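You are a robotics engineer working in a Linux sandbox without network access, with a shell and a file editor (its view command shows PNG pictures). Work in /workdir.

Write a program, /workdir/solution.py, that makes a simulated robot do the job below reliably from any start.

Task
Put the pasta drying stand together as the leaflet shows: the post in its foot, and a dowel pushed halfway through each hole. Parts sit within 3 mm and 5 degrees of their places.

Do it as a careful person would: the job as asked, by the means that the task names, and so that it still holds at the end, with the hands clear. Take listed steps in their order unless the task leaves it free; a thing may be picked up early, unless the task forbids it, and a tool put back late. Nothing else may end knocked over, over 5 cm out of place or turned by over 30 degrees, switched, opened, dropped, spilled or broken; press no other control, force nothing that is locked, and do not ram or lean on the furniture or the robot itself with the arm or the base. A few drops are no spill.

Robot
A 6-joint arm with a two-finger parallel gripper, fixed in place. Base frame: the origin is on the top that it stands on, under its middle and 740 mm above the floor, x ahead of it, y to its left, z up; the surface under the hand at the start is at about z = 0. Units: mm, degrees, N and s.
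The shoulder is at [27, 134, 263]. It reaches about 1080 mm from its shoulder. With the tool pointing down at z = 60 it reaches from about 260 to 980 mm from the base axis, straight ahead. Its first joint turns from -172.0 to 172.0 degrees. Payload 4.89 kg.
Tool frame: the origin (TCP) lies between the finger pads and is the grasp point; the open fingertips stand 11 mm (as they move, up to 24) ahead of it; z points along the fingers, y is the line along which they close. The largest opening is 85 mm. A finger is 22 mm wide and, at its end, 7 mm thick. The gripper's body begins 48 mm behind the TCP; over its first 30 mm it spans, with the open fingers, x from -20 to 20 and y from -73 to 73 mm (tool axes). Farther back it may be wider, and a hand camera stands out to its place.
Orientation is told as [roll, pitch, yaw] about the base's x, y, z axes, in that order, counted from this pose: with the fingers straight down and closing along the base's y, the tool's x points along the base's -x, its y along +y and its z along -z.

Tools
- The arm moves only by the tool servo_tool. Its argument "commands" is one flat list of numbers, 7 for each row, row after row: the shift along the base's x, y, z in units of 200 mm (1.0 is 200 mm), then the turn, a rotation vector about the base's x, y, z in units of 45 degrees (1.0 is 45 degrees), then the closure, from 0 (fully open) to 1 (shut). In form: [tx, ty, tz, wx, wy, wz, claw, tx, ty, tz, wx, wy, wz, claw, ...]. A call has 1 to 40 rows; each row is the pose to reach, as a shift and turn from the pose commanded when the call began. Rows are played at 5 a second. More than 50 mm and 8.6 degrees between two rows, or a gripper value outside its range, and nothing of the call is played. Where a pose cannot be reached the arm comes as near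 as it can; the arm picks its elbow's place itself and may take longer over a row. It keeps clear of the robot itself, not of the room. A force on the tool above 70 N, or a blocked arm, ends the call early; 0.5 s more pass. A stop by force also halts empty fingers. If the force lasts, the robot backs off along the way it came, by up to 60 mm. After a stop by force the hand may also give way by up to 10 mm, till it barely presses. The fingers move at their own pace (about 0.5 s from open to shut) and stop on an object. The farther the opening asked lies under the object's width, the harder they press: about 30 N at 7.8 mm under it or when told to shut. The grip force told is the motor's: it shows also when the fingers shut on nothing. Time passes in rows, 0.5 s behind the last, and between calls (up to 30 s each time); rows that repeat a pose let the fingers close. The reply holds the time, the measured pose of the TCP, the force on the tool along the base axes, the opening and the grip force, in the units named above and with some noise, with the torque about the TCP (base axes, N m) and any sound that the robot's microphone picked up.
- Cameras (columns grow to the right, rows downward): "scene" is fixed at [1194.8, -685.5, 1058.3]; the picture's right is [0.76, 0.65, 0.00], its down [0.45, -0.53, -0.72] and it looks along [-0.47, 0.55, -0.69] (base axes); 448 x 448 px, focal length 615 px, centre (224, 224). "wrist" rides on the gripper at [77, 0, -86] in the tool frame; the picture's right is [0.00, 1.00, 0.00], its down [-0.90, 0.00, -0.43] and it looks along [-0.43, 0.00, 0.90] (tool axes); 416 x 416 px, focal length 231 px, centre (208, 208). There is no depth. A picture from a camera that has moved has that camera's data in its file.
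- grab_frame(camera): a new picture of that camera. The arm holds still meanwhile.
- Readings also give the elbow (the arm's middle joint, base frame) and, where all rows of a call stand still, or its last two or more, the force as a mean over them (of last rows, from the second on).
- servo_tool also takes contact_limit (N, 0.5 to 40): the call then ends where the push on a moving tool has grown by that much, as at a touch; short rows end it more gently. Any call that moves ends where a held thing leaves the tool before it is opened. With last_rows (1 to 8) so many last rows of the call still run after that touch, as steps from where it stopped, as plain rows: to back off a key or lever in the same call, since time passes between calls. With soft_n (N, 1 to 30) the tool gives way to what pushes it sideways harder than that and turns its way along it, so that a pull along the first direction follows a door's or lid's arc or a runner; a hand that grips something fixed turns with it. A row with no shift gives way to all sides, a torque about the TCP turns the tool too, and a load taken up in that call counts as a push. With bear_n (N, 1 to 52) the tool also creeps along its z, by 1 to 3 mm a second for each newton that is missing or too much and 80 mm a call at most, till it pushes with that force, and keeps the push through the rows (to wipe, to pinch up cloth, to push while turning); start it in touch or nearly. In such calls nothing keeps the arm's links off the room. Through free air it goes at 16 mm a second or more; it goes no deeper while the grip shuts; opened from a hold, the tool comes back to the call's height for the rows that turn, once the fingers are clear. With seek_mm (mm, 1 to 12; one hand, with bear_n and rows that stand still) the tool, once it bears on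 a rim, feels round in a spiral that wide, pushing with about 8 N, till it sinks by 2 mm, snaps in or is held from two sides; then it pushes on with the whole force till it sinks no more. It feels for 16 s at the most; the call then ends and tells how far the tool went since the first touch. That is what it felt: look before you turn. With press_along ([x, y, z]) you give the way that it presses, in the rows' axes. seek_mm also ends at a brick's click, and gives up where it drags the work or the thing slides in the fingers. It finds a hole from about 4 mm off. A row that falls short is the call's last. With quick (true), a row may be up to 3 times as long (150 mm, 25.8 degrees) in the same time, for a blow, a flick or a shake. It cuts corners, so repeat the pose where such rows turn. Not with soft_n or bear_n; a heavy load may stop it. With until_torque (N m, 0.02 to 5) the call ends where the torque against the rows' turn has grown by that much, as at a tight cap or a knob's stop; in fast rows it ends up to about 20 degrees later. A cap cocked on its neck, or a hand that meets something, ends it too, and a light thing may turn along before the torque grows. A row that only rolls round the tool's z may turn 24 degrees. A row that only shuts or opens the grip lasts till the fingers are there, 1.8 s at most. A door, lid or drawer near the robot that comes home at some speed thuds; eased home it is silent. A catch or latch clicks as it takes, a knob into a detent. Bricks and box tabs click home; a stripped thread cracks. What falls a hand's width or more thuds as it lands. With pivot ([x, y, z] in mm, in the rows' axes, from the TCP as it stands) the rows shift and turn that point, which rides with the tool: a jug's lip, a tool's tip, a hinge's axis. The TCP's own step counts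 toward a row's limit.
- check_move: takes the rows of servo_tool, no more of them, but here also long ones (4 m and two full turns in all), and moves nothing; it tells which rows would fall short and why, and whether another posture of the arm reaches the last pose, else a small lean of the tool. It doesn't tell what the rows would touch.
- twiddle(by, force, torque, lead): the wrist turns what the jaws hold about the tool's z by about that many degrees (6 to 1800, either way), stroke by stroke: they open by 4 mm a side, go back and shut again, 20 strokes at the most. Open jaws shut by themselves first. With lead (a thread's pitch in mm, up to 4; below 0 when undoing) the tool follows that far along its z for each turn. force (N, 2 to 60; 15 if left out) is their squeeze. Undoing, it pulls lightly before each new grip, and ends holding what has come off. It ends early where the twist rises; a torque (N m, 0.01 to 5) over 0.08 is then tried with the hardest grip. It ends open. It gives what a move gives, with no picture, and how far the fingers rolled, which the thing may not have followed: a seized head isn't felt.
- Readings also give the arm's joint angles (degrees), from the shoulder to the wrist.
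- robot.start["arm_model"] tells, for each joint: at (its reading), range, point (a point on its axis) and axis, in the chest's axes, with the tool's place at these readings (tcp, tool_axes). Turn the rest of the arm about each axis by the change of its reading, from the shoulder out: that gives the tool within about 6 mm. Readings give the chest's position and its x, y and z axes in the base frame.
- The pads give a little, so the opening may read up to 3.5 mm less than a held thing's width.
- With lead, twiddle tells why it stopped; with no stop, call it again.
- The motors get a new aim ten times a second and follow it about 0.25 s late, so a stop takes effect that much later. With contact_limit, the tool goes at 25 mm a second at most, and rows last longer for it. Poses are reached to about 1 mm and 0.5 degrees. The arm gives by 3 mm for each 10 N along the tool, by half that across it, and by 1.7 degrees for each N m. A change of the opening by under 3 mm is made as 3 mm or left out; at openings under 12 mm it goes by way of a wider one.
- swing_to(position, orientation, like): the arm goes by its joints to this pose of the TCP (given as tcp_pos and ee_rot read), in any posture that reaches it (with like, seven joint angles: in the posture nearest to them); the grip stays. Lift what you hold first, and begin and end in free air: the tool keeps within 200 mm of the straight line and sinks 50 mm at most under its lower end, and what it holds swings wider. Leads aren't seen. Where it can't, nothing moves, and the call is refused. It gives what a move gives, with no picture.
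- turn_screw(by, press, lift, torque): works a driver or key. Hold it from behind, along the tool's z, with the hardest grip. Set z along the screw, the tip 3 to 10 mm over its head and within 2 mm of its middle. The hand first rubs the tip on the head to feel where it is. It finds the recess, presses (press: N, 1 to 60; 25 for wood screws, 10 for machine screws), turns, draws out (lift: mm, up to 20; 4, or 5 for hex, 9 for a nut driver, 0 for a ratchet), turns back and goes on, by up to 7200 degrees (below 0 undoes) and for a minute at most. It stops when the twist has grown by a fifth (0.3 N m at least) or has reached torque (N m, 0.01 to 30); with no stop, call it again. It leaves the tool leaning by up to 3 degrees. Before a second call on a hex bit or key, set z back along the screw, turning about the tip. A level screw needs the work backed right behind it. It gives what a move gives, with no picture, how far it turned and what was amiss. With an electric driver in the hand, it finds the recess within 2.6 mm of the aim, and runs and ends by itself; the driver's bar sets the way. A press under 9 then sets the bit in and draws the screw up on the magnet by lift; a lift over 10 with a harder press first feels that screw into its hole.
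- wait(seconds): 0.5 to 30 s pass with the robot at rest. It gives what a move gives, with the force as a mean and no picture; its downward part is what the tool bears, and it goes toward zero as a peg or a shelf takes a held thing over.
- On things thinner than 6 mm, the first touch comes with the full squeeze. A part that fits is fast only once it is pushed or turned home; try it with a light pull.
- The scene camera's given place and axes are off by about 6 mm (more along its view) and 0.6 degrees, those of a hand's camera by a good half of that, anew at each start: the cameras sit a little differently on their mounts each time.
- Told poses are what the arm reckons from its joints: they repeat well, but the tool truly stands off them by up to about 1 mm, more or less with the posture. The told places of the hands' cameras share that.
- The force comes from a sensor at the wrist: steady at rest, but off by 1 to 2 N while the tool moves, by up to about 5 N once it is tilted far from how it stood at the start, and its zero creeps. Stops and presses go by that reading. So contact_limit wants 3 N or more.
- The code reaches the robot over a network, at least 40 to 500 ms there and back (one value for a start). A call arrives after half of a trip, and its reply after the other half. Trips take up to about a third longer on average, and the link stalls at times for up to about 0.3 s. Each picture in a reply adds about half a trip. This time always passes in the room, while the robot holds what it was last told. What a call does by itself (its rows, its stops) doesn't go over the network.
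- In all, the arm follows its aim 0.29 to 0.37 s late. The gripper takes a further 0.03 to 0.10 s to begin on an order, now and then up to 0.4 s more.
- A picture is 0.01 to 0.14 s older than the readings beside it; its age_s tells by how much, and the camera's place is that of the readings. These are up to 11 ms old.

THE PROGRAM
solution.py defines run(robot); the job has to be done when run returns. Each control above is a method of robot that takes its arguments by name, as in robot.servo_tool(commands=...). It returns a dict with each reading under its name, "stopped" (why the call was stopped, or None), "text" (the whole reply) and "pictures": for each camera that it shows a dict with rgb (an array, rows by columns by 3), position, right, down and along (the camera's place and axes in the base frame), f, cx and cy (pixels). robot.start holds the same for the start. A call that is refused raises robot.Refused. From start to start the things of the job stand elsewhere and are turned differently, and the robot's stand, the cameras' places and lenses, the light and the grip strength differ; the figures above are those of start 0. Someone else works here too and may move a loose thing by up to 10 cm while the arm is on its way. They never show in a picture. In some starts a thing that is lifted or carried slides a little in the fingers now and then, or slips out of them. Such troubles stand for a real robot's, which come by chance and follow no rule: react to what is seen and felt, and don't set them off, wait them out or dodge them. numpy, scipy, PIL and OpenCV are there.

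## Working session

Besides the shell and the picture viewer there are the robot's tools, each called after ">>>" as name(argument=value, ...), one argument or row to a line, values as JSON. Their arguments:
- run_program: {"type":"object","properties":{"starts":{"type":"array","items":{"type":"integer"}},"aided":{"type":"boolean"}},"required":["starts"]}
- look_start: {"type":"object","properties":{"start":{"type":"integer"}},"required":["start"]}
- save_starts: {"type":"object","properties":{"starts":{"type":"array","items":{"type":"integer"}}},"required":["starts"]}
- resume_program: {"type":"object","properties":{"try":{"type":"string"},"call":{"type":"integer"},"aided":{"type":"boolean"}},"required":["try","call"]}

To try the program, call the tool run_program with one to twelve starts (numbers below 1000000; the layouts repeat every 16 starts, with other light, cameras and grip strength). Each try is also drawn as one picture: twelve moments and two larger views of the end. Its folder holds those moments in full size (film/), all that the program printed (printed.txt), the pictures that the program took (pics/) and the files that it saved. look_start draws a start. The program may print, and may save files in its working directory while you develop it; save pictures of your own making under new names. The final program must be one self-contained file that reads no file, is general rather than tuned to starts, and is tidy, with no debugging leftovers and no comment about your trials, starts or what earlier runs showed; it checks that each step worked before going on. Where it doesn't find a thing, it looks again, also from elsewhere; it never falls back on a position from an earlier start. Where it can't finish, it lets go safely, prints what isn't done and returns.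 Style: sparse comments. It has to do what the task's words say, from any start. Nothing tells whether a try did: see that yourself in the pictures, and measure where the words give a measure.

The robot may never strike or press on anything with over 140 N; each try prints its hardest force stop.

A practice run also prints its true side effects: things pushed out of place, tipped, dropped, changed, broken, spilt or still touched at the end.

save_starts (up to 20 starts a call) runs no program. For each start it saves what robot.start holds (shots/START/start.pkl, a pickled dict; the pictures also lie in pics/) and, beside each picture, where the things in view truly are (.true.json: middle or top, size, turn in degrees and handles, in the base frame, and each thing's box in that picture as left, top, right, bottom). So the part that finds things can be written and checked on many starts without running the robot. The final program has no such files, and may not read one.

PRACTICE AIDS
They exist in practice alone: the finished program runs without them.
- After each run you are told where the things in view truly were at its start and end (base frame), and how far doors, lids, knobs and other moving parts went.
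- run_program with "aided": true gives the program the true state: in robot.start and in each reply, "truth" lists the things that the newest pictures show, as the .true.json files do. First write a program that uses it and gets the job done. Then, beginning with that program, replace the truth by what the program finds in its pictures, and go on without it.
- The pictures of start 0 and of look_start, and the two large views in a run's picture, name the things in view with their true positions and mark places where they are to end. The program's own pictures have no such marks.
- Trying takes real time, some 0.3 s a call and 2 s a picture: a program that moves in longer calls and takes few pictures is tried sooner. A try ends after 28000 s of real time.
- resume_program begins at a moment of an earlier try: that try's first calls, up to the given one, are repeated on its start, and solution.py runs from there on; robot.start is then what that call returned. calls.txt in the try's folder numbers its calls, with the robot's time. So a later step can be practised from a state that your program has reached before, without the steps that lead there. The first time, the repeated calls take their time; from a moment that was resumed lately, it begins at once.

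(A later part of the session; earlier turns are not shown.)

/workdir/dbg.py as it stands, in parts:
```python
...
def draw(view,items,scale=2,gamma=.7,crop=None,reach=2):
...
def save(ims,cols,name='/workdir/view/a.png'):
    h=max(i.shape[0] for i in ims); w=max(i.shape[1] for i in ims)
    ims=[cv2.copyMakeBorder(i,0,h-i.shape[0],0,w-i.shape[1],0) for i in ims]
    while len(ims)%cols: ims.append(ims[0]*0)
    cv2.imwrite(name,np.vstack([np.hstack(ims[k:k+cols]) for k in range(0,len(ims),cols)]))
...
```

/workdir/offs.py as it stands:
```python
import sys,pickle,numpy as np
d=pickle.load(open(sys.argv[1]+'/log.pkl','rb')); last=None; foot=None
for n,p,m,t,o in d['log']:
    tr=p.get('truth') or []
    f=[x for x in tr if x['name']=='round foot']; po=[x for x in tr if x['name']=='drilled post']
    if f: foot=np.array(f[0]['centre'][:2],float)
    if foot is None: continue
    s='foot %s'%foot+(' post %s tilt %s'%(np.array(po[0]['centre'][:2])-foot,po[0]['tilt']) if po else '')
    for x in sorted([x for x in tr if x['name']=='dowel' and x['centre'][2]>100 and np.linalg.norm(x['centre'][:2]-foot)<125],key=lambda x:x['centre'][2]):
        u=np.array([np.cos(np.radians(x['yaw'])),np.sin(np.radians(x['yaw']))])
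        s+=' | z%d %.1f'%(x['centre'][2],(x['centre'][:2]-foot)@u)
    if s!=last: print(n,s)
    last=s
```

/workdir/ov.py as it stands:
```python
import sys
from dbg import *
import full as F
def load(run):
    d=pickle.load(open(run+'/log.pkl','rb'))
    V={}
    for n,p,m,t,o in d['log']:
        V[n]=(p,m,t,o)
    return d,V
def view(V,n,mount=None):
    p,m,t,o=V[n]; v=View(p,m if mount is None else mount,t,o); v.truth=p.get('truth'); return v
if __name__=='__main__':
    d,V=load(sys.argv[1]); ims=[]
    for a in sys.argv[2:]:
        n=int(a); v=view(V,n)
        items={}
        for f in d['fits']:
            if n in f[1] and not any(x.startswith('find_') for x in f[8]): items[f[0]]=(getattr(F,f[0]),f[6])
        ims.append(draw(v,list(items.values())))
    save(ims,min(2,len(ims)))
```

```bash
cd /workdir && cat dbg.py; sed -n 14,28p runs/025_start82/out.txt | cut -c1-220; sed -n 20,42p runs/025_start73/out.txt | cut -c1-220; sed -n 66,85p runs/025_start78/out.txt | cut -c1-220; python ov.py runs/025_start73 59 61 69 && cp view/a.png view/b.png; python ov.py runs/025_start82 44 46 54 64
```

```text
from full import *
import pickle
np.set_printoptions(precision=2,suppress=True,linewidth=220)
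def draw(view,items,scale=2,gamma=.7,crop=None,reach=2):
    im=cv2.resize((255*(view.rgb[...,::-1]/255)**gamma).astype(np.uint8),None,fx=scale,fy=scale,interpolation=cv2.INTER_CUBIC)
    cs,_=cv2.findContours(cv2.resize(view.clear,None,fx=scale,fy=scale,interpolation=cv2.INTER_NEAREST),cv2.RETR_LIST,cv2.CHAIN_APPROX_SIMPLE); cv2.drawContours(im,cs,-1,(255,255,0),1)
    for m,T in items:
        P,uv,n,g=m.edges(view,T,reach); q=view.pixels(place(T,P))
        for a,b,ok in zip(q,uv,g):
            a=tuple(np.round((a+.5)*scale-.5).astype(int)); b=tuple(np.round((b+.5)*scale-.5).astype(int))
            cv2.line(im,a,b,(0,0,255) if ok else (0,0,0),1); cv2.circle(im,a,1,(0,255,0) if ok else (255,0,0),-1)
    if crop: im=im[int(crop[1]*scale):int(crop[3]*scale),int(crop[0]*scale):int(crop[2]*scale)]
    return im
def save(ims,cols,name='/workdir/view/a.png'):
    h=max(i.shape[0] for i in ims); w=max(i.shape[1] for i in ims)
    ims=[cv2.copyMakeBorder(i,0,h-i.shape[0],0,w-i.shape[1],0) for i in ims]
    while len(ims)%cols: ims.append(ims[0]*0)
    cv2.imwrite(name,np.vstack([np.hstack(ims[k:k+cols]) for k in range(0,len(ims),cols)]))
def logview(l,mount): return View(l[2],mount,tool_pose(l[1]),l[1]['grip_width'])
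def show(T): return np.r_[T[:3,3],azimuth(T[:3,0]),azimuth(T[:3,2]),np.degrees(np.arccos(T[2,2]))]
    > plan_post [] #34 56s
      = [ 5.  13.6 14.4] z [-0.2 -0.7 -0.7] [-0.2  0.7 -0.7] aside False
    fit POST [37] share 0.82 moved [ 1.  -0.9  0. ] [-1.3  0.   0. ] ERR [-0.5 -2.   0. ] yaw 4.6/-85.4 true 5.0 tilt 90.0 true 90
    fit POST [34, 37] share 0.83 moved [ 0.1 -0.8 -0.1] [ 0.5 -0.2  1.3] ERR [-0.3 -1.8 -0.7] yaw 4.5/-85.5 true 5.0 tilt 90.5 true 90
    > take [34.0] #37 62s
      #38 [ -90.2 -454.3   54.2] F [ 1.2 -3.4  2.2] w 46.0 T [0.08, -0.01, 0.09]
      #39 [ -98.5 -430.2   29.8] F [ 1.2 -3.1  2.6] w 46.0 T [0.04, -0.07, 0.07]
      #40 [ -98.5 -430.3   29.8] F [ 1.5 -3.1  3.1] w 34.0 T [-0.02, -0.08, 0.06]
      #41 [ -90.3 -454.7   93.5] F [ 1.7 -3.   2.1] w 33.6 T [-0.11, -0.08, 0.08]
  > look_at_held_post [] #43 76s
    fit POST [43] share 0.78 moved [0.2 0.8 0.2] [-0.  -0.1  0.5] ERR [-0.7 -1.2  0.5] yaw -8.1/-105.3 true -8.0 tilt 70.0 true 69
  fit FOOT [43] share 0.91 moved [ 0.3  0.2 -0.1] [-0.   0.   0.4] ERR [ 0.4  0.2 -0.3] yaw -11.2/-99.8 true 78.0 tilt 0.0 true 0
  > look_at_held_post [] #46 90s
    fit POST [46] share 0.60 moved [ 0.2  0.  -0.6] [-0.1  0.  -1.1] ERR [-0.2  0.2  0.3] yaw 167.2/-96.0 true 168.0 tilt 0.2 true 1
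  > lower_post [] #46 90s
      #38 [ -44.  -420.4   53.9] F [-0.4 -1.6 -1. ] w 45.9 T [0.15, -0.04, -0.15]
      #39 [ -57.5 -403.4   27.6] F [-0.1 -1.9  1.4] w 46.5 T [0.26, -0.11, -0.16]
      #40 [ -57.2 -403.4   28. ] F [ 0.6 -1.6  3.4] w 33.7 T [0.08, -0.18, -0.19]
      #41 [ -43.2 -420.6   93.3] F [-0.8 -1.6 -2.2] w 33.7 T [0.19, -0.09, -0.23]
    > let_go [] #43 90s
      > release [46] #45 98s
    > locate_post [] #47 101s
      find_post [50] [  23.2 -740.7   17. ]ERR [-0.8 -0.7  0. ] yaw
    > plan_post [] #50 106s
      = [-0.2  8.9 24.1] z [ 0.  -0.9 -0.4] [-0.1  0.4 -0.9] aside False
    fit POST [53] share 0.66 moved [0.4 0.4 0. ] [ 1.6  0.  -0. ] ERR [-0.3 -1.1  0. ] yaw 8.1/-81.9 true 8.0 tilt 90.0 true 90
    fit POST [50, 53] share 0.73 moved [-0.2 -0.3 -0.1] [ 0.4  0.  -0.7] ERR [-0.5 -0.9 -0.3] yaw 8.1/-81.9 true 8.0 tilt 90.4 true 90
    > take [34.0] #53 113s
      #54 [  28.6 -779.9   57.2] F [-1.4 -1.  -0.4] w 45.9 T [0.02, -0.2, -0.1]
      #55 [  27.  -764.6   25.2] F [-0.8 -1.6 -0.1] w 45.9 T [0.17, -0.16, -0.12]
      #56 [  27.2 -764.9   26.2] F [-1.  -1.9  1.8] w 33.7 T [0.11, -0.06, -0.06]
      #57 [  28.  -780.3   97. ] F [-0.8 -1.1 -1.9] w 33.7 T [0.11, -0.12, -0.13]
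  > look_at_held_post [] #59 125s
    fit POST [59] share 0.41 moved [-0.5  0.1  0.1] [-5.7 -0.1  3.4] ERR [ 1.  -1.6  0.4] yaw 29.8/-60.4 true 30.0 tilt 84.2 true 85
  fit FOOT [59] share 0.90 moved [ 0.1  0.3 -0. ] [-0.  0. -1.] ERR [ 0.4  0.1 -0.5] yaw -6.3/-137.0 true 83.0 tilt 0.0 true 0
  > look_at_held_post [] #61 136s
    fit POST [61] share 0.48 moved [-0.1 -1.7  1.1] [ 0.9  0.1 -0.5] ERR [-1.9  0.2  2.4] yaw -95.9/178.6 true -94.0 tilt 1.1 true 1
  > lower_post [] #61 136s
  > release [46] #84 150s
> seat_post [] #86 152s
  > take_post [] #86 152s
    > locate_post [] #86 152s
      find_post [89] [ 846.8 -365.3   17. ]ERR [ 0.8 -0.3 -0. ] yaw
    > plan_post [] #89 157s
      = [ -2.3   7.8 -23.3] z [ 0.3 -0.9 -0.2] [-0.2  0.1 -1. ] aside False
    fit POST [93] share 0.77 moved [-0.  -0.1 -0. ] [-0.4 -0.  -0.2] ERR [ 0.8 -0.4 -0. ] yaw 70.6/-19.4 true 71.0 tilt 90.0 true 90
    fit POST [89, 93] share 0.84 moved [ 0.1 -0.2  0. ] [-0.   0.1  0.2] ERR [ 0.8 -0.4 -0.2] yaw 70.6/-19.4 true 71.0 tilt 90.0 true 90
    > take [34.0] #93 167s
      #94 [ 831.7 -359.4   59.3] F [ 0.1 -0.6 -0.7] w 46.4 T [0.05, -0.01, -0.03]
      #95 [ 824.6 -358.    24.9] F [-0.1  0.1 -0.2] w 46.4 T [-0.03, -0.04, -0.01]
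      #96 [ 824.5 -358.1   25. ] F [-0.2  0.1  0.1] w 33.6 T [-0.02, -0.07, 0.0]
      #97 [ 831.7 -359.8   99.2] F [-0.4  0.  -1.9] w 33.6 T [0.04, -0.02, -0.03]
  > look_at_held_post [] #100 187s
    fit POST [100] share 0.70 moved [ 0.8 -0.2  1. ] [-0.3 -0.1 -5. ] ERR [-2.1  0.3  1.2] yaw -118.7/164.9 true -116.0 tilt 52.8 true 53
  fit FOOT [100] share 0.88 moved [-0.3 -0.5 -0. ] [-0.  -0.  -0.8] ERR [-0.5 -0.6 -0.6] yaw -21.9/-139.7 true -22.0 tilt 0.0 true 0
  > look_at_held_post [] #102 193s
    fit POST [102] share 0.43 moved [-0.4  0.4  0.5] [-0.3  0.1 -0.2] ERR [ 0.7 -0.4  0.9] yaw -111.5/-61.5 true -108.0 tilt 0.5 true 0
  > lower_post [] #102 193sTraceback (most recent call last):
  File "/workdir/ov.py", line 15, in <module>
    n=int(a); v=view(V,n)
                ~~~~^^^^^
  File "/workdir/ov.py", line 11, in view
    p,m,t,o=V[n]; v=View(p,m if mount is None else mount,t,o); v.truth=p.get('truth'); return v
            ~^^^
KeyError: 44
```

```bash
cd /workdir && python - <<'E'
from ov import *
ims=[]
for run,ns in (('runs/025_start73',(59,61)),('runs/025_start78',(100,102)),('runs/025_start82',(43,46))):
    d,V=load(run)
    for n in ns:
        v=view(V,n); items={}
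        for f in d['fits']:
            if n in f[1] and not any(x.startswith('find_') for x in f[8]): items[f[0]]=(getattr(F,f[0]),f[6])
        ims.append(draw(v,list(items.values()),scale=1.5))
save([ims[i] for i in (0,2,4,1,3,5)],3)
E
```

```text
(no output)
```

View /workdir/view/a.png

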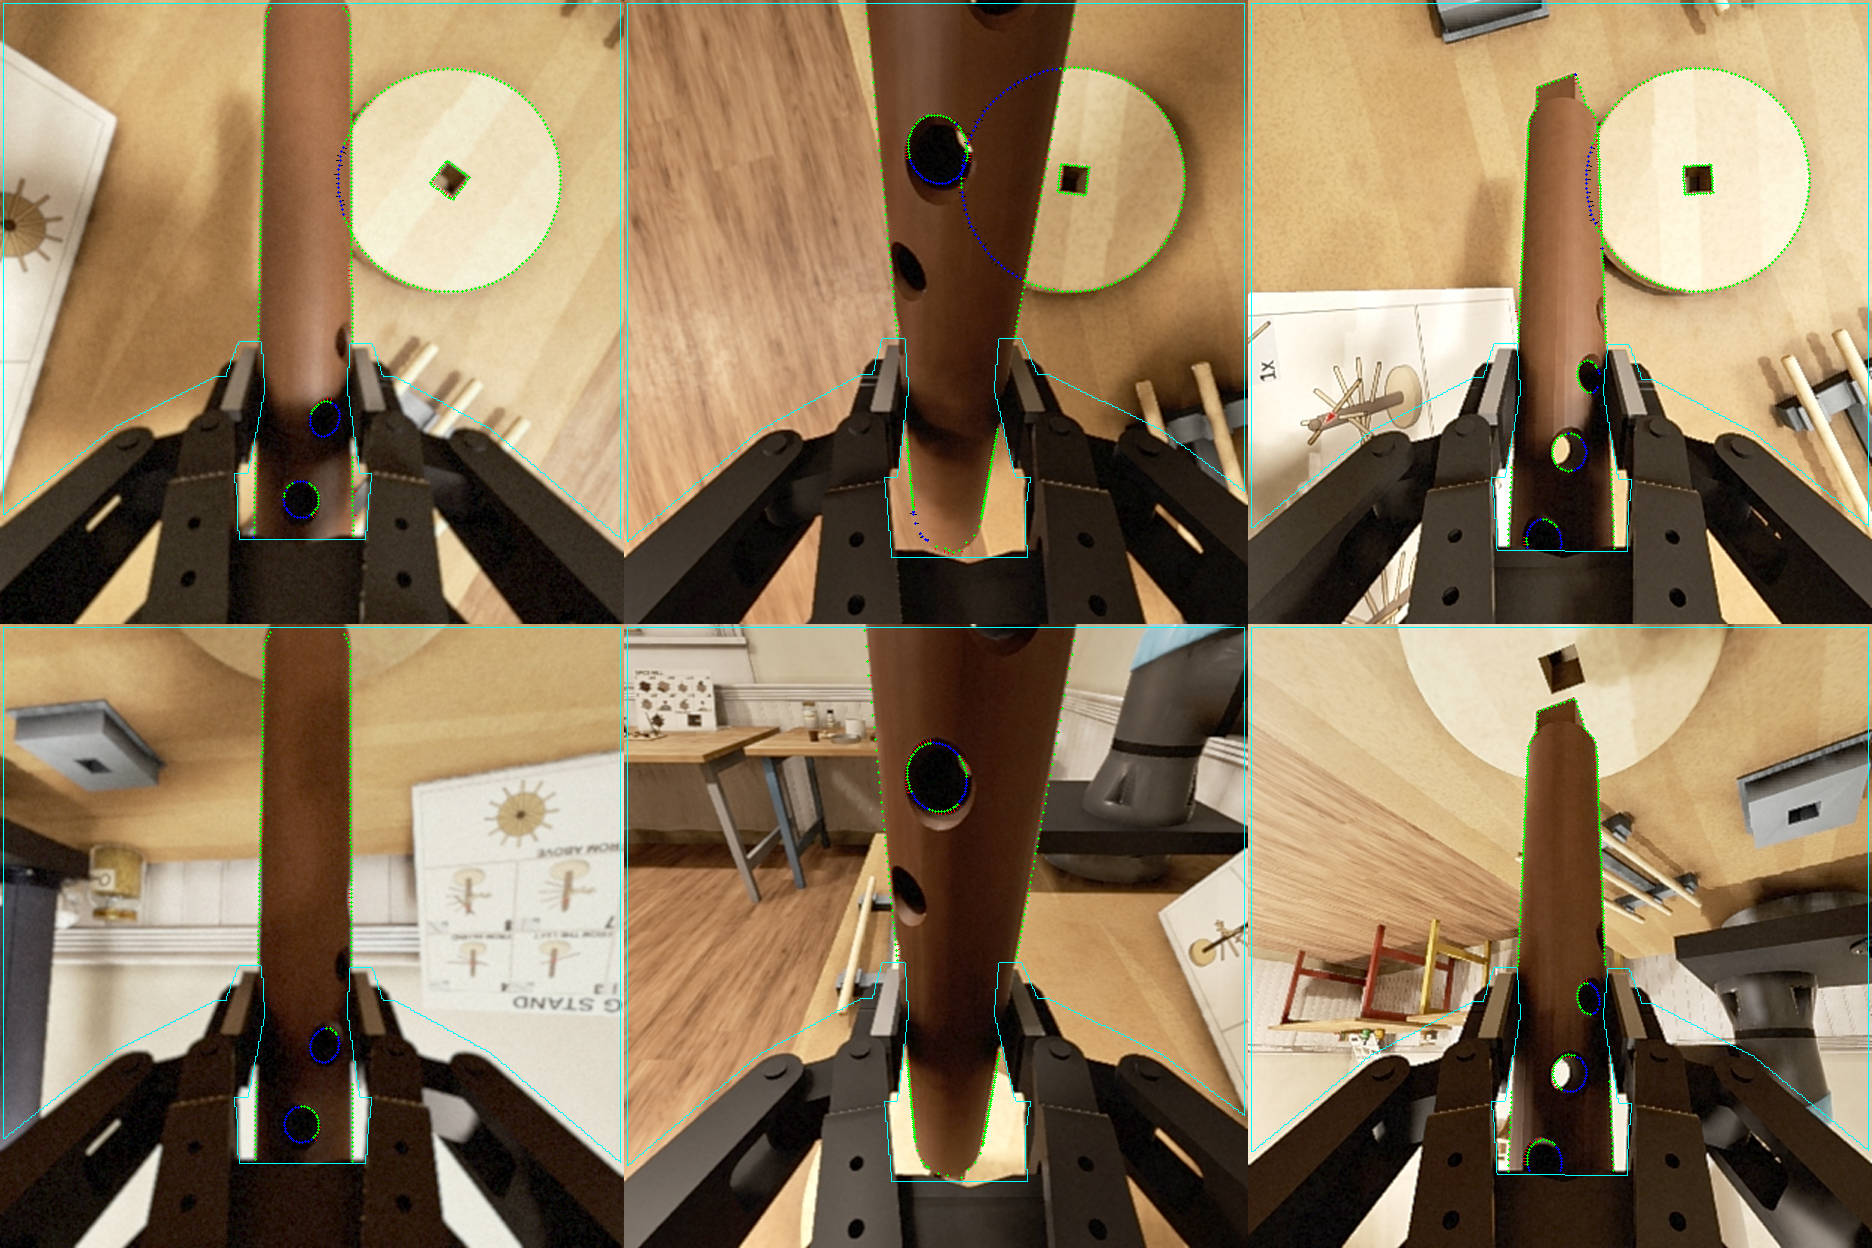

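```bash
cd /workdir && for r in runs/025_start78 runs/024_start65 runs/023_start58 runs/022_start48; do echo == $r; python offs.py $r | tail -32 | cut -c1-170; done
```

```text
== runs/025_start78
1 foot [ 533. -296.] post [247. -49.] tilt 90
66 foot [ 533. -296.] post [199. -42.] tilt 105
73 foot [ 533. -296.] post [313. -69.] tilt 90
82 foot [ 533. -296.] post [124.  34.] tilt 137
89 foot [ 533. -296.] post [313. -69.] tilt 90
100 foot [ 533. -296.] post [  76. -123.] tilt 53
102 foot [ 533. -296.] post [0. 0.] tilt 0
110 foot [ 534. -295.] post [-1.  0.] tilt 2
119 foot [ 532. -297.] post [1. 0.] tilt 0
153 foot [ 532. -297.] post [1. 1.] tilt 0 | z128 0.4
186 foot [ 532. -297.] post [1. 0.] tilt 0 | z128 -0.9 | z151 42.7
200 foot [ 532. -297.] post [0. 1.] tilt 0 | z128 -0.9 | z152 -1.0
233 foot [ 533. -298.] post [0. 0.] tilt 0 | z128 -0.9 | z152 -1.0 | z175 44.8
247 foot [ 533. -298.] post [0. 0.] tilt 0 | z128 -0.9 | z152 -2.0 | z176 0.8
278 foot [ 533. -298.] post [0. 0.] tilt 0 | z128 -0.9 | z152 -0.8 | z176 -2.1 | z199 44.9
293 foot [ 533. -298.] post [0. 0.] tilt 0 | z128 -0.9 | z152 -0.8 | z176 -2.1 | z200 -0.4
327 foot [ 533. -298.] post [0. 0.] tilt 0 | z128 -1.0 | z152 -1.0 | z176 -1.4 | z200 -4.1 | z224 -3.1
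340 foot [ 533. -298.] post [0. 0.] tilt 0 | z128 -1.0 | z152 -1.0 | z176 -1.4 | z200 -4.4 | z224 0.0
== runs/024_start65
== runs/023_start58
1 foot [ 537. -108.] post [149.  78.] tilt 90
52 foot [ 537. -108.] post [145.  40.] tilt 103
54 foot [ 537. -108.] post [0. 0.] tilt 1
62 foot [ 537. -108.] post [0. 0.] tilt 0
== runs/022_start48Traceback (most recent call last):
  File "/workdir/offs.py", line 2, in <module>
    d=pickle.load(open(sys.argv[1]+'/log.pkl','rb')); last=None; foot=None
                  ~~~~^^^^^^^^^^^^^^^^^^^^^^^^^^^^^
FileNotFoundError: [Errno 2] No such file or directory: 'runs/024_start65/log.pkl'
Traceback (most recent call last):
  File "/workdir/offs.py", line 2, in <module>
    d=pickle.load(open(sys.argv[1]+'/log.pkl','rb')); last=None; foot=None
                  ~~~~^^^^^^^^^^^^^^^^^^^^^^^^^^^^^
FileNotFoundError: [Errno 2] No such file or directory: 'runs/022_start48/log.pkl'
```

```bash
cd /workdir && sed -n 106,330p runs/025_start78/out.txt | cut -c1-170 | grep -v "^ *#" | head -130
```

```text
> fill_hole [0] #121 264s
  > insert_dowel [0] #121 264s
    > take_dowel [0] #121 264s
      > locate_dowel [0] #121 264s
        > plan_dowel [0] #122 266s
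          = [ 822.6 -187.9   21. ] ((180, 0), 130) draw [0. 0. 2.]
        find_dowels [124] [ 823.2 -186.1   21. ]ERR [-0.8 -1.1 -0. ] yaw | [ 825.4 -279.2   21. ]ERR [-1.6 -2.2 -0. ] yaw | [ 824.4 -231.    21. ]ERR [-0.6 -1.  -0. ] yaw
        > plan_dowel [0] #124 270s
          = [ 823.2 -186.1   21. ] ((180, 0), 130) draw [0. 0. 2.]
      fit HELD_DOWEL [127] share 0.59 moved [ 3.1 -0.5 -0. ] [ 0.  -0.  -0.1] ERR [ 2.3 -1.5 -0. ] yaw -88.4/1.6 true 2.0 tilt 90.0 true 8
      > take [10.0] #127 275s
    > aim [0, 180, 0] #131 283s
      fit HELD_DOWEL [133] share 0.97 moved [-1.1  0.1 -2.3] [ 0.1 -0.1  0. ] ERR [ 0.2 -0.2 -0. ] yaw -108.6/68.3 true 68.0 tilt 91.8 true 32
      fit SEATED_POST [133] share 0.88 moved [ 0.  -0.8  0.9] [ 0.3  0.  -0. ] ERR [ 0.5 -0.2  0.4] yaw -111.1/-0.5 true -110.0 tilt 0.4 true 0
    > push [0, -24, 130.0] #134 295s
      = 130.0
    > leave_dowel [0, 180, 130.0] #148 323s
      > release [24] #148 323s
  > centre_dowel [0] #150 326s
    > check_stand [] #150 326s
      fit DISC [153] share 0.85 moved [-0.1  0.6 -0. ] [-0.  0.  0.] ERR [-0.4  0.4 -0.6] yaw -21.1/-137.1 true -20.0 tilt 0.0 true 0
      fit DISC [153] share 0.85 moved [-0.1  0.6 -0. ] [-0.  0.  0.] ERR [-0.4  0.4 -0.6] yaw -21.1/-137.1 true -20.0 tilt 0.0 true 0
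      fit SEATED_POST [153] share 0.84 moved [ 0.2  0.2 -0. ] [-0.1  0.3  0.1] ERR [-0.5 -0.3 -0.5] yaw -111.0/11.7 true -110.0 tilt 0.3 true 0
    > measure_dowel [0] #153 331s
      fit DOWEL [153] share 0.63 moved [0.  0.1 0. ] [ 0.  -0.   0.4] ERR [-0.5  0.7 -1.3] yaw -168.2/-110.7 true 69.0 tilt 89.8 true 27
      = {0: 0.7}
> fill_hole [1] #153 331s
  > insert_dowel [1] #153 331s
    > take_dowel [1] #153 331s
      > locate_dowel [1] #153 331s
        > plan_dowel [1] #154 332s
          = [ 824.4 -231.    21. ] ((180, 0), 90) draw [0. 0. 2.]
        find_dowels [156] [ 826.5 -280.2   21. ]ERR [-0.5 -1.2 -0. ] yaw | [ 825.1 -233.3   21. ]ERR [-0.9 -0.3 -0. ] yaw
        > plan_dowel [1] #156 337s
          = [ 825.1 -233.3   21. ] ((180, 0), 90) draw [0. 0. 2.]
      fit HELD_DOWEL [161] share 0.86 moved [-0.4 -0.4 -0. ] [-0.  0.  0.] ERR [-0.5  0.  -0. ] yaw -87.8/-177.9 true 2.0 tilt 90.0 true 9
      > take [10.0] #161 348s
    > aim [1, 180, 0] #165 356s
      fit HELD_DOWEL [168] share 0.85 moved [-0.1  0.2 -1. ] [0.1 0.  0. ] ERR [-0.1 -0.6 -0.4] yaw -75.5/98.8 true -81.0 tilt 91.9 true 8
      fit SEATED_POST [168] share 1.00 moved [ 0.  -0.5  0.9] [ 0.2  0.  -0. ] ERR [ 0.4 -0.1  0.3] yaw -111.0/10.7 true -110.0 tilt 0.5 true 0
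    > push [0, -24, 85] #169 373s
      = 85
    > leave_dowel [1, 180, 85] #181 398s
      > release [24] #181 398s
  > centre_dowel [1] #183 401s
    > check_stand [] #183 401s
      fit DISC [186] share 0.82 moved [ 0.5 -0.9 -0. ] [-0.  0.  0.] ERR [-0.2 -0.6 -0.6] yaw -21.1/-136.9 true -20.0 tilt 0.0 true 0
      fit DISC [186] share 0.82 moved [ 0.5 -0.9 -0. ] [-0.  0.  0.] ERR [-0.2 -0.6 -0.6] yaw -21.1/-136.9 true -20.0 tilt 0.0 true 0
      fit SEATED_POST [186] share 0.73 moved [ 0.1  0.1 -0. ] [-0.2  0.2  0. ] ERR [-0.8 -0.  -0.5] yaw -111.0/54.9 true -111.0 tilt 0.3 true 0
    > measure_dowel [1] #186 405s
      fit DOWEL [186] share 0.20 moved [-0.   0.1  0. ] [0.  0.  0.3] ERR [-0.4 -2.4 -1.4] yaw 107.5/-80.7 true -81.0 tilt 91.3 true 9
      = {0: 0.7, 1: 42.5}
    > shift_dowel [1] #186 405s
      > grip_in_place [24] #186 405s
      > push [0, np.float64(87.51651811332714), 130.0] #190 411s
        = 130.0
      > leave_dowel [1, 180, 130.0] #195 421s
        > release [24] #195 421s
    > check_stand [] #197 423s
      fit DISC [200] share 0.81 moved [-0.1  0.6 -0. ] [ 0.  0. -0.] ERR [-0.1 -0.  -0.6] yaw -21.1/-136.6 true -20.0 tilt 0.0 true 0
      fit DISC [200] share 0.81 moved [-0.1  0.6 -0. ] [ 0.  0. -0.] ERR [-0.1 -0.  -0.6] yaw -21.1/-136.6 true -20.0 tilt 0.0 true 0
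      fit SEATED_POST [200] share 0.74 moved [ 0.1  0.1 -0. ] [-0.3  0.1  0. ] ERR [ 0.2 -0.2 -0.5] yaw -111.0/79.3 true -110.0 tilt 0.3 true 0
    > measure_dowel [1] #200 427s
      fit DOWEL [200] share 0.72 moved [0. 0. 0.] [-0.   0.  -0.2] ERR [ 0.2 -0.2 -1.3] yaw -100.8/-81.2 true -81.0 tilt 89.7 true 9
      = {0: 0.7, 1: -0.5}
> fill_hole [2] #200 427s
  > insert_dowel [2] #200 427s
    > take_dowel [2] #200 427s
      > locate_dowel [2] #200 427s
        > plan_dowel [2] #201 428s
          = [ 826.5 -280.2   21. ] ((0, 0), 90) draw [0. 0. 2.]
        find_dowels [203] [ 827.1 -279.7   21. ]ERR [ 0.1 -0.7 -0. ] yaw
        > plan_dowel [2] #203 434s
          = [ 827.1 -279.7   21. ] ((0, 0), 90) draw [0. 0. 2.]
      fit HELD_DOWEL [208] share 0.70 moved [-0.5  0.8 -0. ] [ 0.  -0.   0.3] ERR [ 0.7 -1.5 -0. ] yaw -87.7/-177.7 true 2.0 tilt 90.0 true 9
      > take [10.0] #208 447s
    > aim [2, 0, 0] #212 455s
      fit HELD_DOWEL [215] share 0.86 moved [ 0.6  0.1 -1.4] [ 0.2 -0.6  0. ] ERR [-1.3  1.5 -0.2] yaw 125.1/-51.2 true 129.0 tilt 91.4 true 25
      fit SEATED_POST [215] share 0.40 moved [ 0.  -0.3 -0.5] [ 0.2 -0.  -0. ] ERR [-0.5 -0.7 -1.1] yaw -111.0/124.1 true -110.0 tilt 0.2 true 0
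    > push [0, -24, 85] #216 474s
      = 85
    > leave_dowel [2, 0, 85] #228 502s
      > release [24] #228 502s
  > centre_dowel [2] #230 504s
    > check_stand [] #230 504s
      fit DISC [233] share 0.75 moved [ 0.4 -0.9 -0. ] [-0.  0.  0.] ERR [-1.1 -0.  -0.6] yaw -21.1/-136.3 true -20.0 tilt 0.0 true 0
      fit DISC [233] share 0.75 moved [ 0.4 -0.9 -0. ] [-0.  0.  0.] ERR [-1.1 -0.  -0.6] yaw -21.1/-136.3 true -20.0 tilt 0.0 true 0
      fit SEATED_POST [233] share 0.65 moved [ 0.1  0.2 -0. ] [-0.1  0.2  0.1] ERR [-0.5  0.4 -0.5] yaw -110.9/29.5 true -110.0 tilt 0.2 true 0
    > measure_dowel [2] #233 509s
      fit DOWEL [233] share 0.84 moved [ 0.  -0.1 -0. ] [-0.  -0.   0.4] ERR [-1.1  0.1 -1.5] yaw -59.7/-50.5 true 130.0 tilt 88.5 true 26
      = {0: 0.7, 1: -0.5, 2: -44.2}
    > shift_dowel [2] #233 509s
      > grip_in_place [24] #233 509s
      > push [0, np.float64(85.76655135343107), 130.0] #237 516s
        = 130.0
      > leave_dowel [2, 0, 130.0] #242 526s
        > release [24] #242 526s
    > check_stand [] #244 529s
      fit DISC [247] share 0.77 moved [ 0.2  0.5 -0. ] [-0.  0.  0.] ERR [-0.7  0.3 -0.6] yaw -21.1/-136.1 true -20.0 tilt 0.0 true 0
      fit DISC [247] share 0.77 moved [ 0.2  0.5 -0. ] [-0.  0.  0.] ERR [-0.7  0.3 -0.6] yaw -21.1/-136.1 true -20.0 tilt 0.0 true 0
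      fit SEATED_POST [247] share 0.54 moved [ 0.1  0.2 -0. ] [-0.1  0.2  0.1] ERR [-0.2  0.9 -0.5] yaw -110.8/39.4 true -111.0 tilt 0.2 true 0
    > measure_dowel [2] #247 533s
      fit DOWEL [247] share 0.83 moved [-0.  -0.1 -0. ] [-0.   0.   0.1] ERR [-0.2 -0.1 -1.3] yaw -140.7/-50.7 true 129.0 tilt 90.0 true 27
      = {0: 0.7, 1: -0.5, 2: 0.2}
> fill_hole [3] #247 533s
  > insert_dowel [3] #247 533s
    > take_dowel [3] #247 533s
      > locate_dowel [3] #247 533s
        > plan_dowel [3] #248 534s
          = [ 265.1 -305.4   21. ] ((180, 0), 90) draw [0. 0. 2.]
        find_dowels [250] [ 269.6 -396.8   21. ]ERR [-1.4 -0.8  0. ] yaw | [ 265.9 -304.3   21. ]ERR [-1.1 -0.3 -0. ] yaw | [ 267.7 -349.1   21. ]ERR [-1.3 -0.1 -0. ] yaw
        > plan_dowel [3] #250 539s
          = [ 265.9 -304.3   21. ] ((180, 0), 90) draw [0. 0. 2.]
      fit HELD_DOWEL [254] share 0.91 moved [-0.   0.2  0. ] [-0.   0.   0.1] ERR [-1.1 -0.4 -0. ] yaw 2.6/-177.5 true 3.0 tilt 90.0 true 8
      > take [10.0] #254 545s
    > aim [3, 180, 0] #258 554s
      fit HELD_DOWEL [260] share 0.94 moved [ 0.1  0.1 -1.1] [ 0.1 -0.1  0. ] ERR [ 0.1 -0.1 -0.8] yaw -23.0/159.4 true -20.0 tilt 92.2 true 8
      fit SEATED_POST [260] share 0.88 moved [0.  0.3 0.7] [-0.3  0.  -0. ] ERR [-0.5  0.   0.2] yaw -110.8/-56.7 true -111.0 tilt 0.1 true 0
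    > push [0, -24, 85] #261 562s
      = 85
    > leave_dowel [3, 180, 85] #273 587s
      > release [24] #273 587s
  > centre_dowel [3] #275 590s
    > check_stand [] #275 590s
      fit DISC [278] share 0.72 moved [ 0.7  0.3 -0. ] [-0. -0.  0.] ERR [ 0.1  0.4 -0.6] yaw -21.1/-136.4 true -20.0 tilt 0.0 true 0
      fit DISC [278] share 0.73 moved [ 0.7  0.3 -0. ] [-0. -0.  0.] ERR [ 0.1  0.4 -0.6] yaw -21.1/-136.4 true -20.0 tilt 0.0 true 0
      fit SEATED_POST [278] share 0.61 moved [-0.   0.1 -0. ] [ 0.1  0.  -0. ] ERR [ 0.1  0.4 -0.5] yaw -110.8/-69.6 true -110.0 tilt 0.1 true 0
    > measure_dowel [3] #278 594s
      fit DOWEL [278] share 0.51 moved [-0.  -0.2  0. ] [-0.   0.  -0.5] ERR [-0.  -0.2 -1.5] yaw 157.1/-21.3 true -21.0 tilt 91.5 true 9
      = {0: 0.7, 1: -0.5, 2: 0.2, 3: 44.0}
```

```bash
cd /workdir && sed -n 330,420p runs/025_start78/out.txt | cut -c1-170 | grep -v "^ *#" | tail -60; python ov.py runs/025_start78 327 340
```

```text
        = 130.0
      > leave_dowel [3, 180, 130.0] #288 618s
        > release [24] #288 618s
    > check_stand [] #290 621s
      fit DISC [293] share 0.76 moved [ 0.3  0.1 -0. ] [-0. -0.  0.] ERR [ 0.4  0.4 -0.6] yaw -21.1/-136.6 true -20.0 tilt 0.0 true 0
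      fit DISC [293] share 0.76 moved [ 0.3  0.1 -0. ] [-0. -0.  0.] ERR [ 0.4  0.4 -0.6] yaw -21.1/-136.6 true -20.0 tilt 0.0 true 0
      fit SEATED_POST [293] share 0.57 moved [-0.  0. -0.] [-0.2  0.  -0. ] ERR [ 0.4  1.  -0.5] yaw -110.9/83.9 true -110.0 tilt 0.2 true 0
    > measure_dowel [3] #293 625s
      fit DOWEL [293] share 0.54 moved [-0.  -0.3  0. ] [-0.   0.  -0.2] ERR [ 0.4 -0.1 -1.3] yaw -96.7/-21.1 true -21.0 tilt 89.9 true 9
      = {0: 0.7, 1: -0.5, 2: 0.2, 3: -0.8}
> fill_hole [4] #293 625s
  > insert_dowel [4] #293 625s
    > take_dowel [4] #293 625s
      > locate_dowel [4] #293 625s
        > plan_dowel [4] #294 626s
          = [ 267.7 -349.1   21. ] ((0, 0), 130) draw [0. 0. 2.]
        find_dowels [296] [ 270.3 -396.9   21. ]ERR [-0.7  0.1 -0. ] yaw | [ 268.3 -350.7   21. ]ERR [-0.7  0.3 -0. ] yaw
        > plan_dowel [4] #296 631s
          = [ 268.3 -350.7   21. ] ((0, 0), 130) draw [0. 0. 2.]
      fit HELD_DOWEL [299] share 0.81 moved [2.6 0.2 0. ] [-0.  0. -0.] ERR [-3.2  0.1 -0. ] yaw 2.4/-177.6 true 2.0 tilt 90.0 true 9
      > take [10.0] #299 638s
    > aim [4, 0, 0] #303 645s
      fit HELD_DOWEL [306] share 0.92 moved [-0.4  0.  -2.1] [ 0.1 -0.4  0. ] ERR [0.6 0.  0.1] yaw -178.8/9.2 true -171.0 tilt 91.9 true 12
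      fit SEATED_POST [306] share 0.83 moved [ 0.  -0.3  1.1] [ 0.3  0.  -0. ] ERR [0.6 0.  0.6] yaw -110.9/-44.1 true -110.0 tilt 0.1 true 0
    > push [0, -24, 130.0] #307 660s
      = 130.0
    > leave_dowel [4, 0, 130.0] #322 690s
      > release [24] #322 690s
  > centre_dowel [4] #324 694s
    > check_stand [] #324 694s
      fit DISC [327] share 0.74 moved [-0.3 -1.4 -0. ] [-0.  0. -0.] ERR [-0.4 -0.7 -0.6] yaw -21.1/-136.6 true -20.0 tilt 0.0 true 0
      fit DISC [327] share 0.74 moved [-0.3 -1.4 -0. ] [-0.  0. -0.] ERR [-0.4 -0.7 -0.6] yaw -21.1/-136.6 true -20.0 tilt 0.0 true 0
      fit SEATED_POST [327] share 0.47 moved [-0.  0. -0.] [-0.1 -0.1  0. ] ERR [-0.7 -0.5 -0.5] yaw -110.8/148.4 true -110.0 tilt 0.2 true 0
    > measure_dowel [4] #327 697s
      fit DOWEL [327] share 0.20 moved [ 0.  -0.2 -0. ] [-0.  -0.   0.1] ERR [-3.9 -1.6 -1.4] yaw -30.8/9.3 true -171.0 tilt 89.9 true 9
      = {0: 0.7, 1: -0.5, 2: 0.2, 3: -0.8, 4: 4.0}
    > shift_dowel [4] #327 697s
      > grip_in_place [24] #327 697s
      > push [0, np.float64(126.00053345127374), 130.0] #332 709s
        = 130.0
      > leave_dowel [4, 180, 130.0] #335 716s
        > release [24] #335 716s
    > check_stand [] #337 719s
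      fit DISC [340] share 0.75 moved [ 0.1  2.  -0. ] [-0. -0.  0.] ERR [ 0.4  1.1 -0.6] yaw -21.1/-136.8 true -20.0 tilt 0.0 true 0
      fit DISC [340] share 0.75 moved [ 0.1  2.  -0. ] [-0. -0.  0.] ERR [ 0.4  1.1 -0.6] yaw -21.1/-136.8 true -20.0 tilt 0.0 true 0
      fit SEATED_POST [340] share 0.49 moved [-0.  0. -0.] [-0.3  0.2 -0. ] ERR [ 1.   1.9 -0.5] yaw -110.8/56.0 true -110.0 tilt 0.4 true 0
    > measure_dowel [4] #340 722s
      fit DOWEL [340] share 0.38 moved [-0.  -0.1  0. ] [-0.  0. -2.] ERR [ 1.3  2.2 -1.3] yaw -124.1/7.2 true -171.0 tilt 90.3 true 9
      = {0: 0.7, 1: -0.5, 2: 0.2, 3: -0.8, 4: -0.0}
    !! the dowel was not seen in its hole
  !! the dowel was not seen in its hole
```

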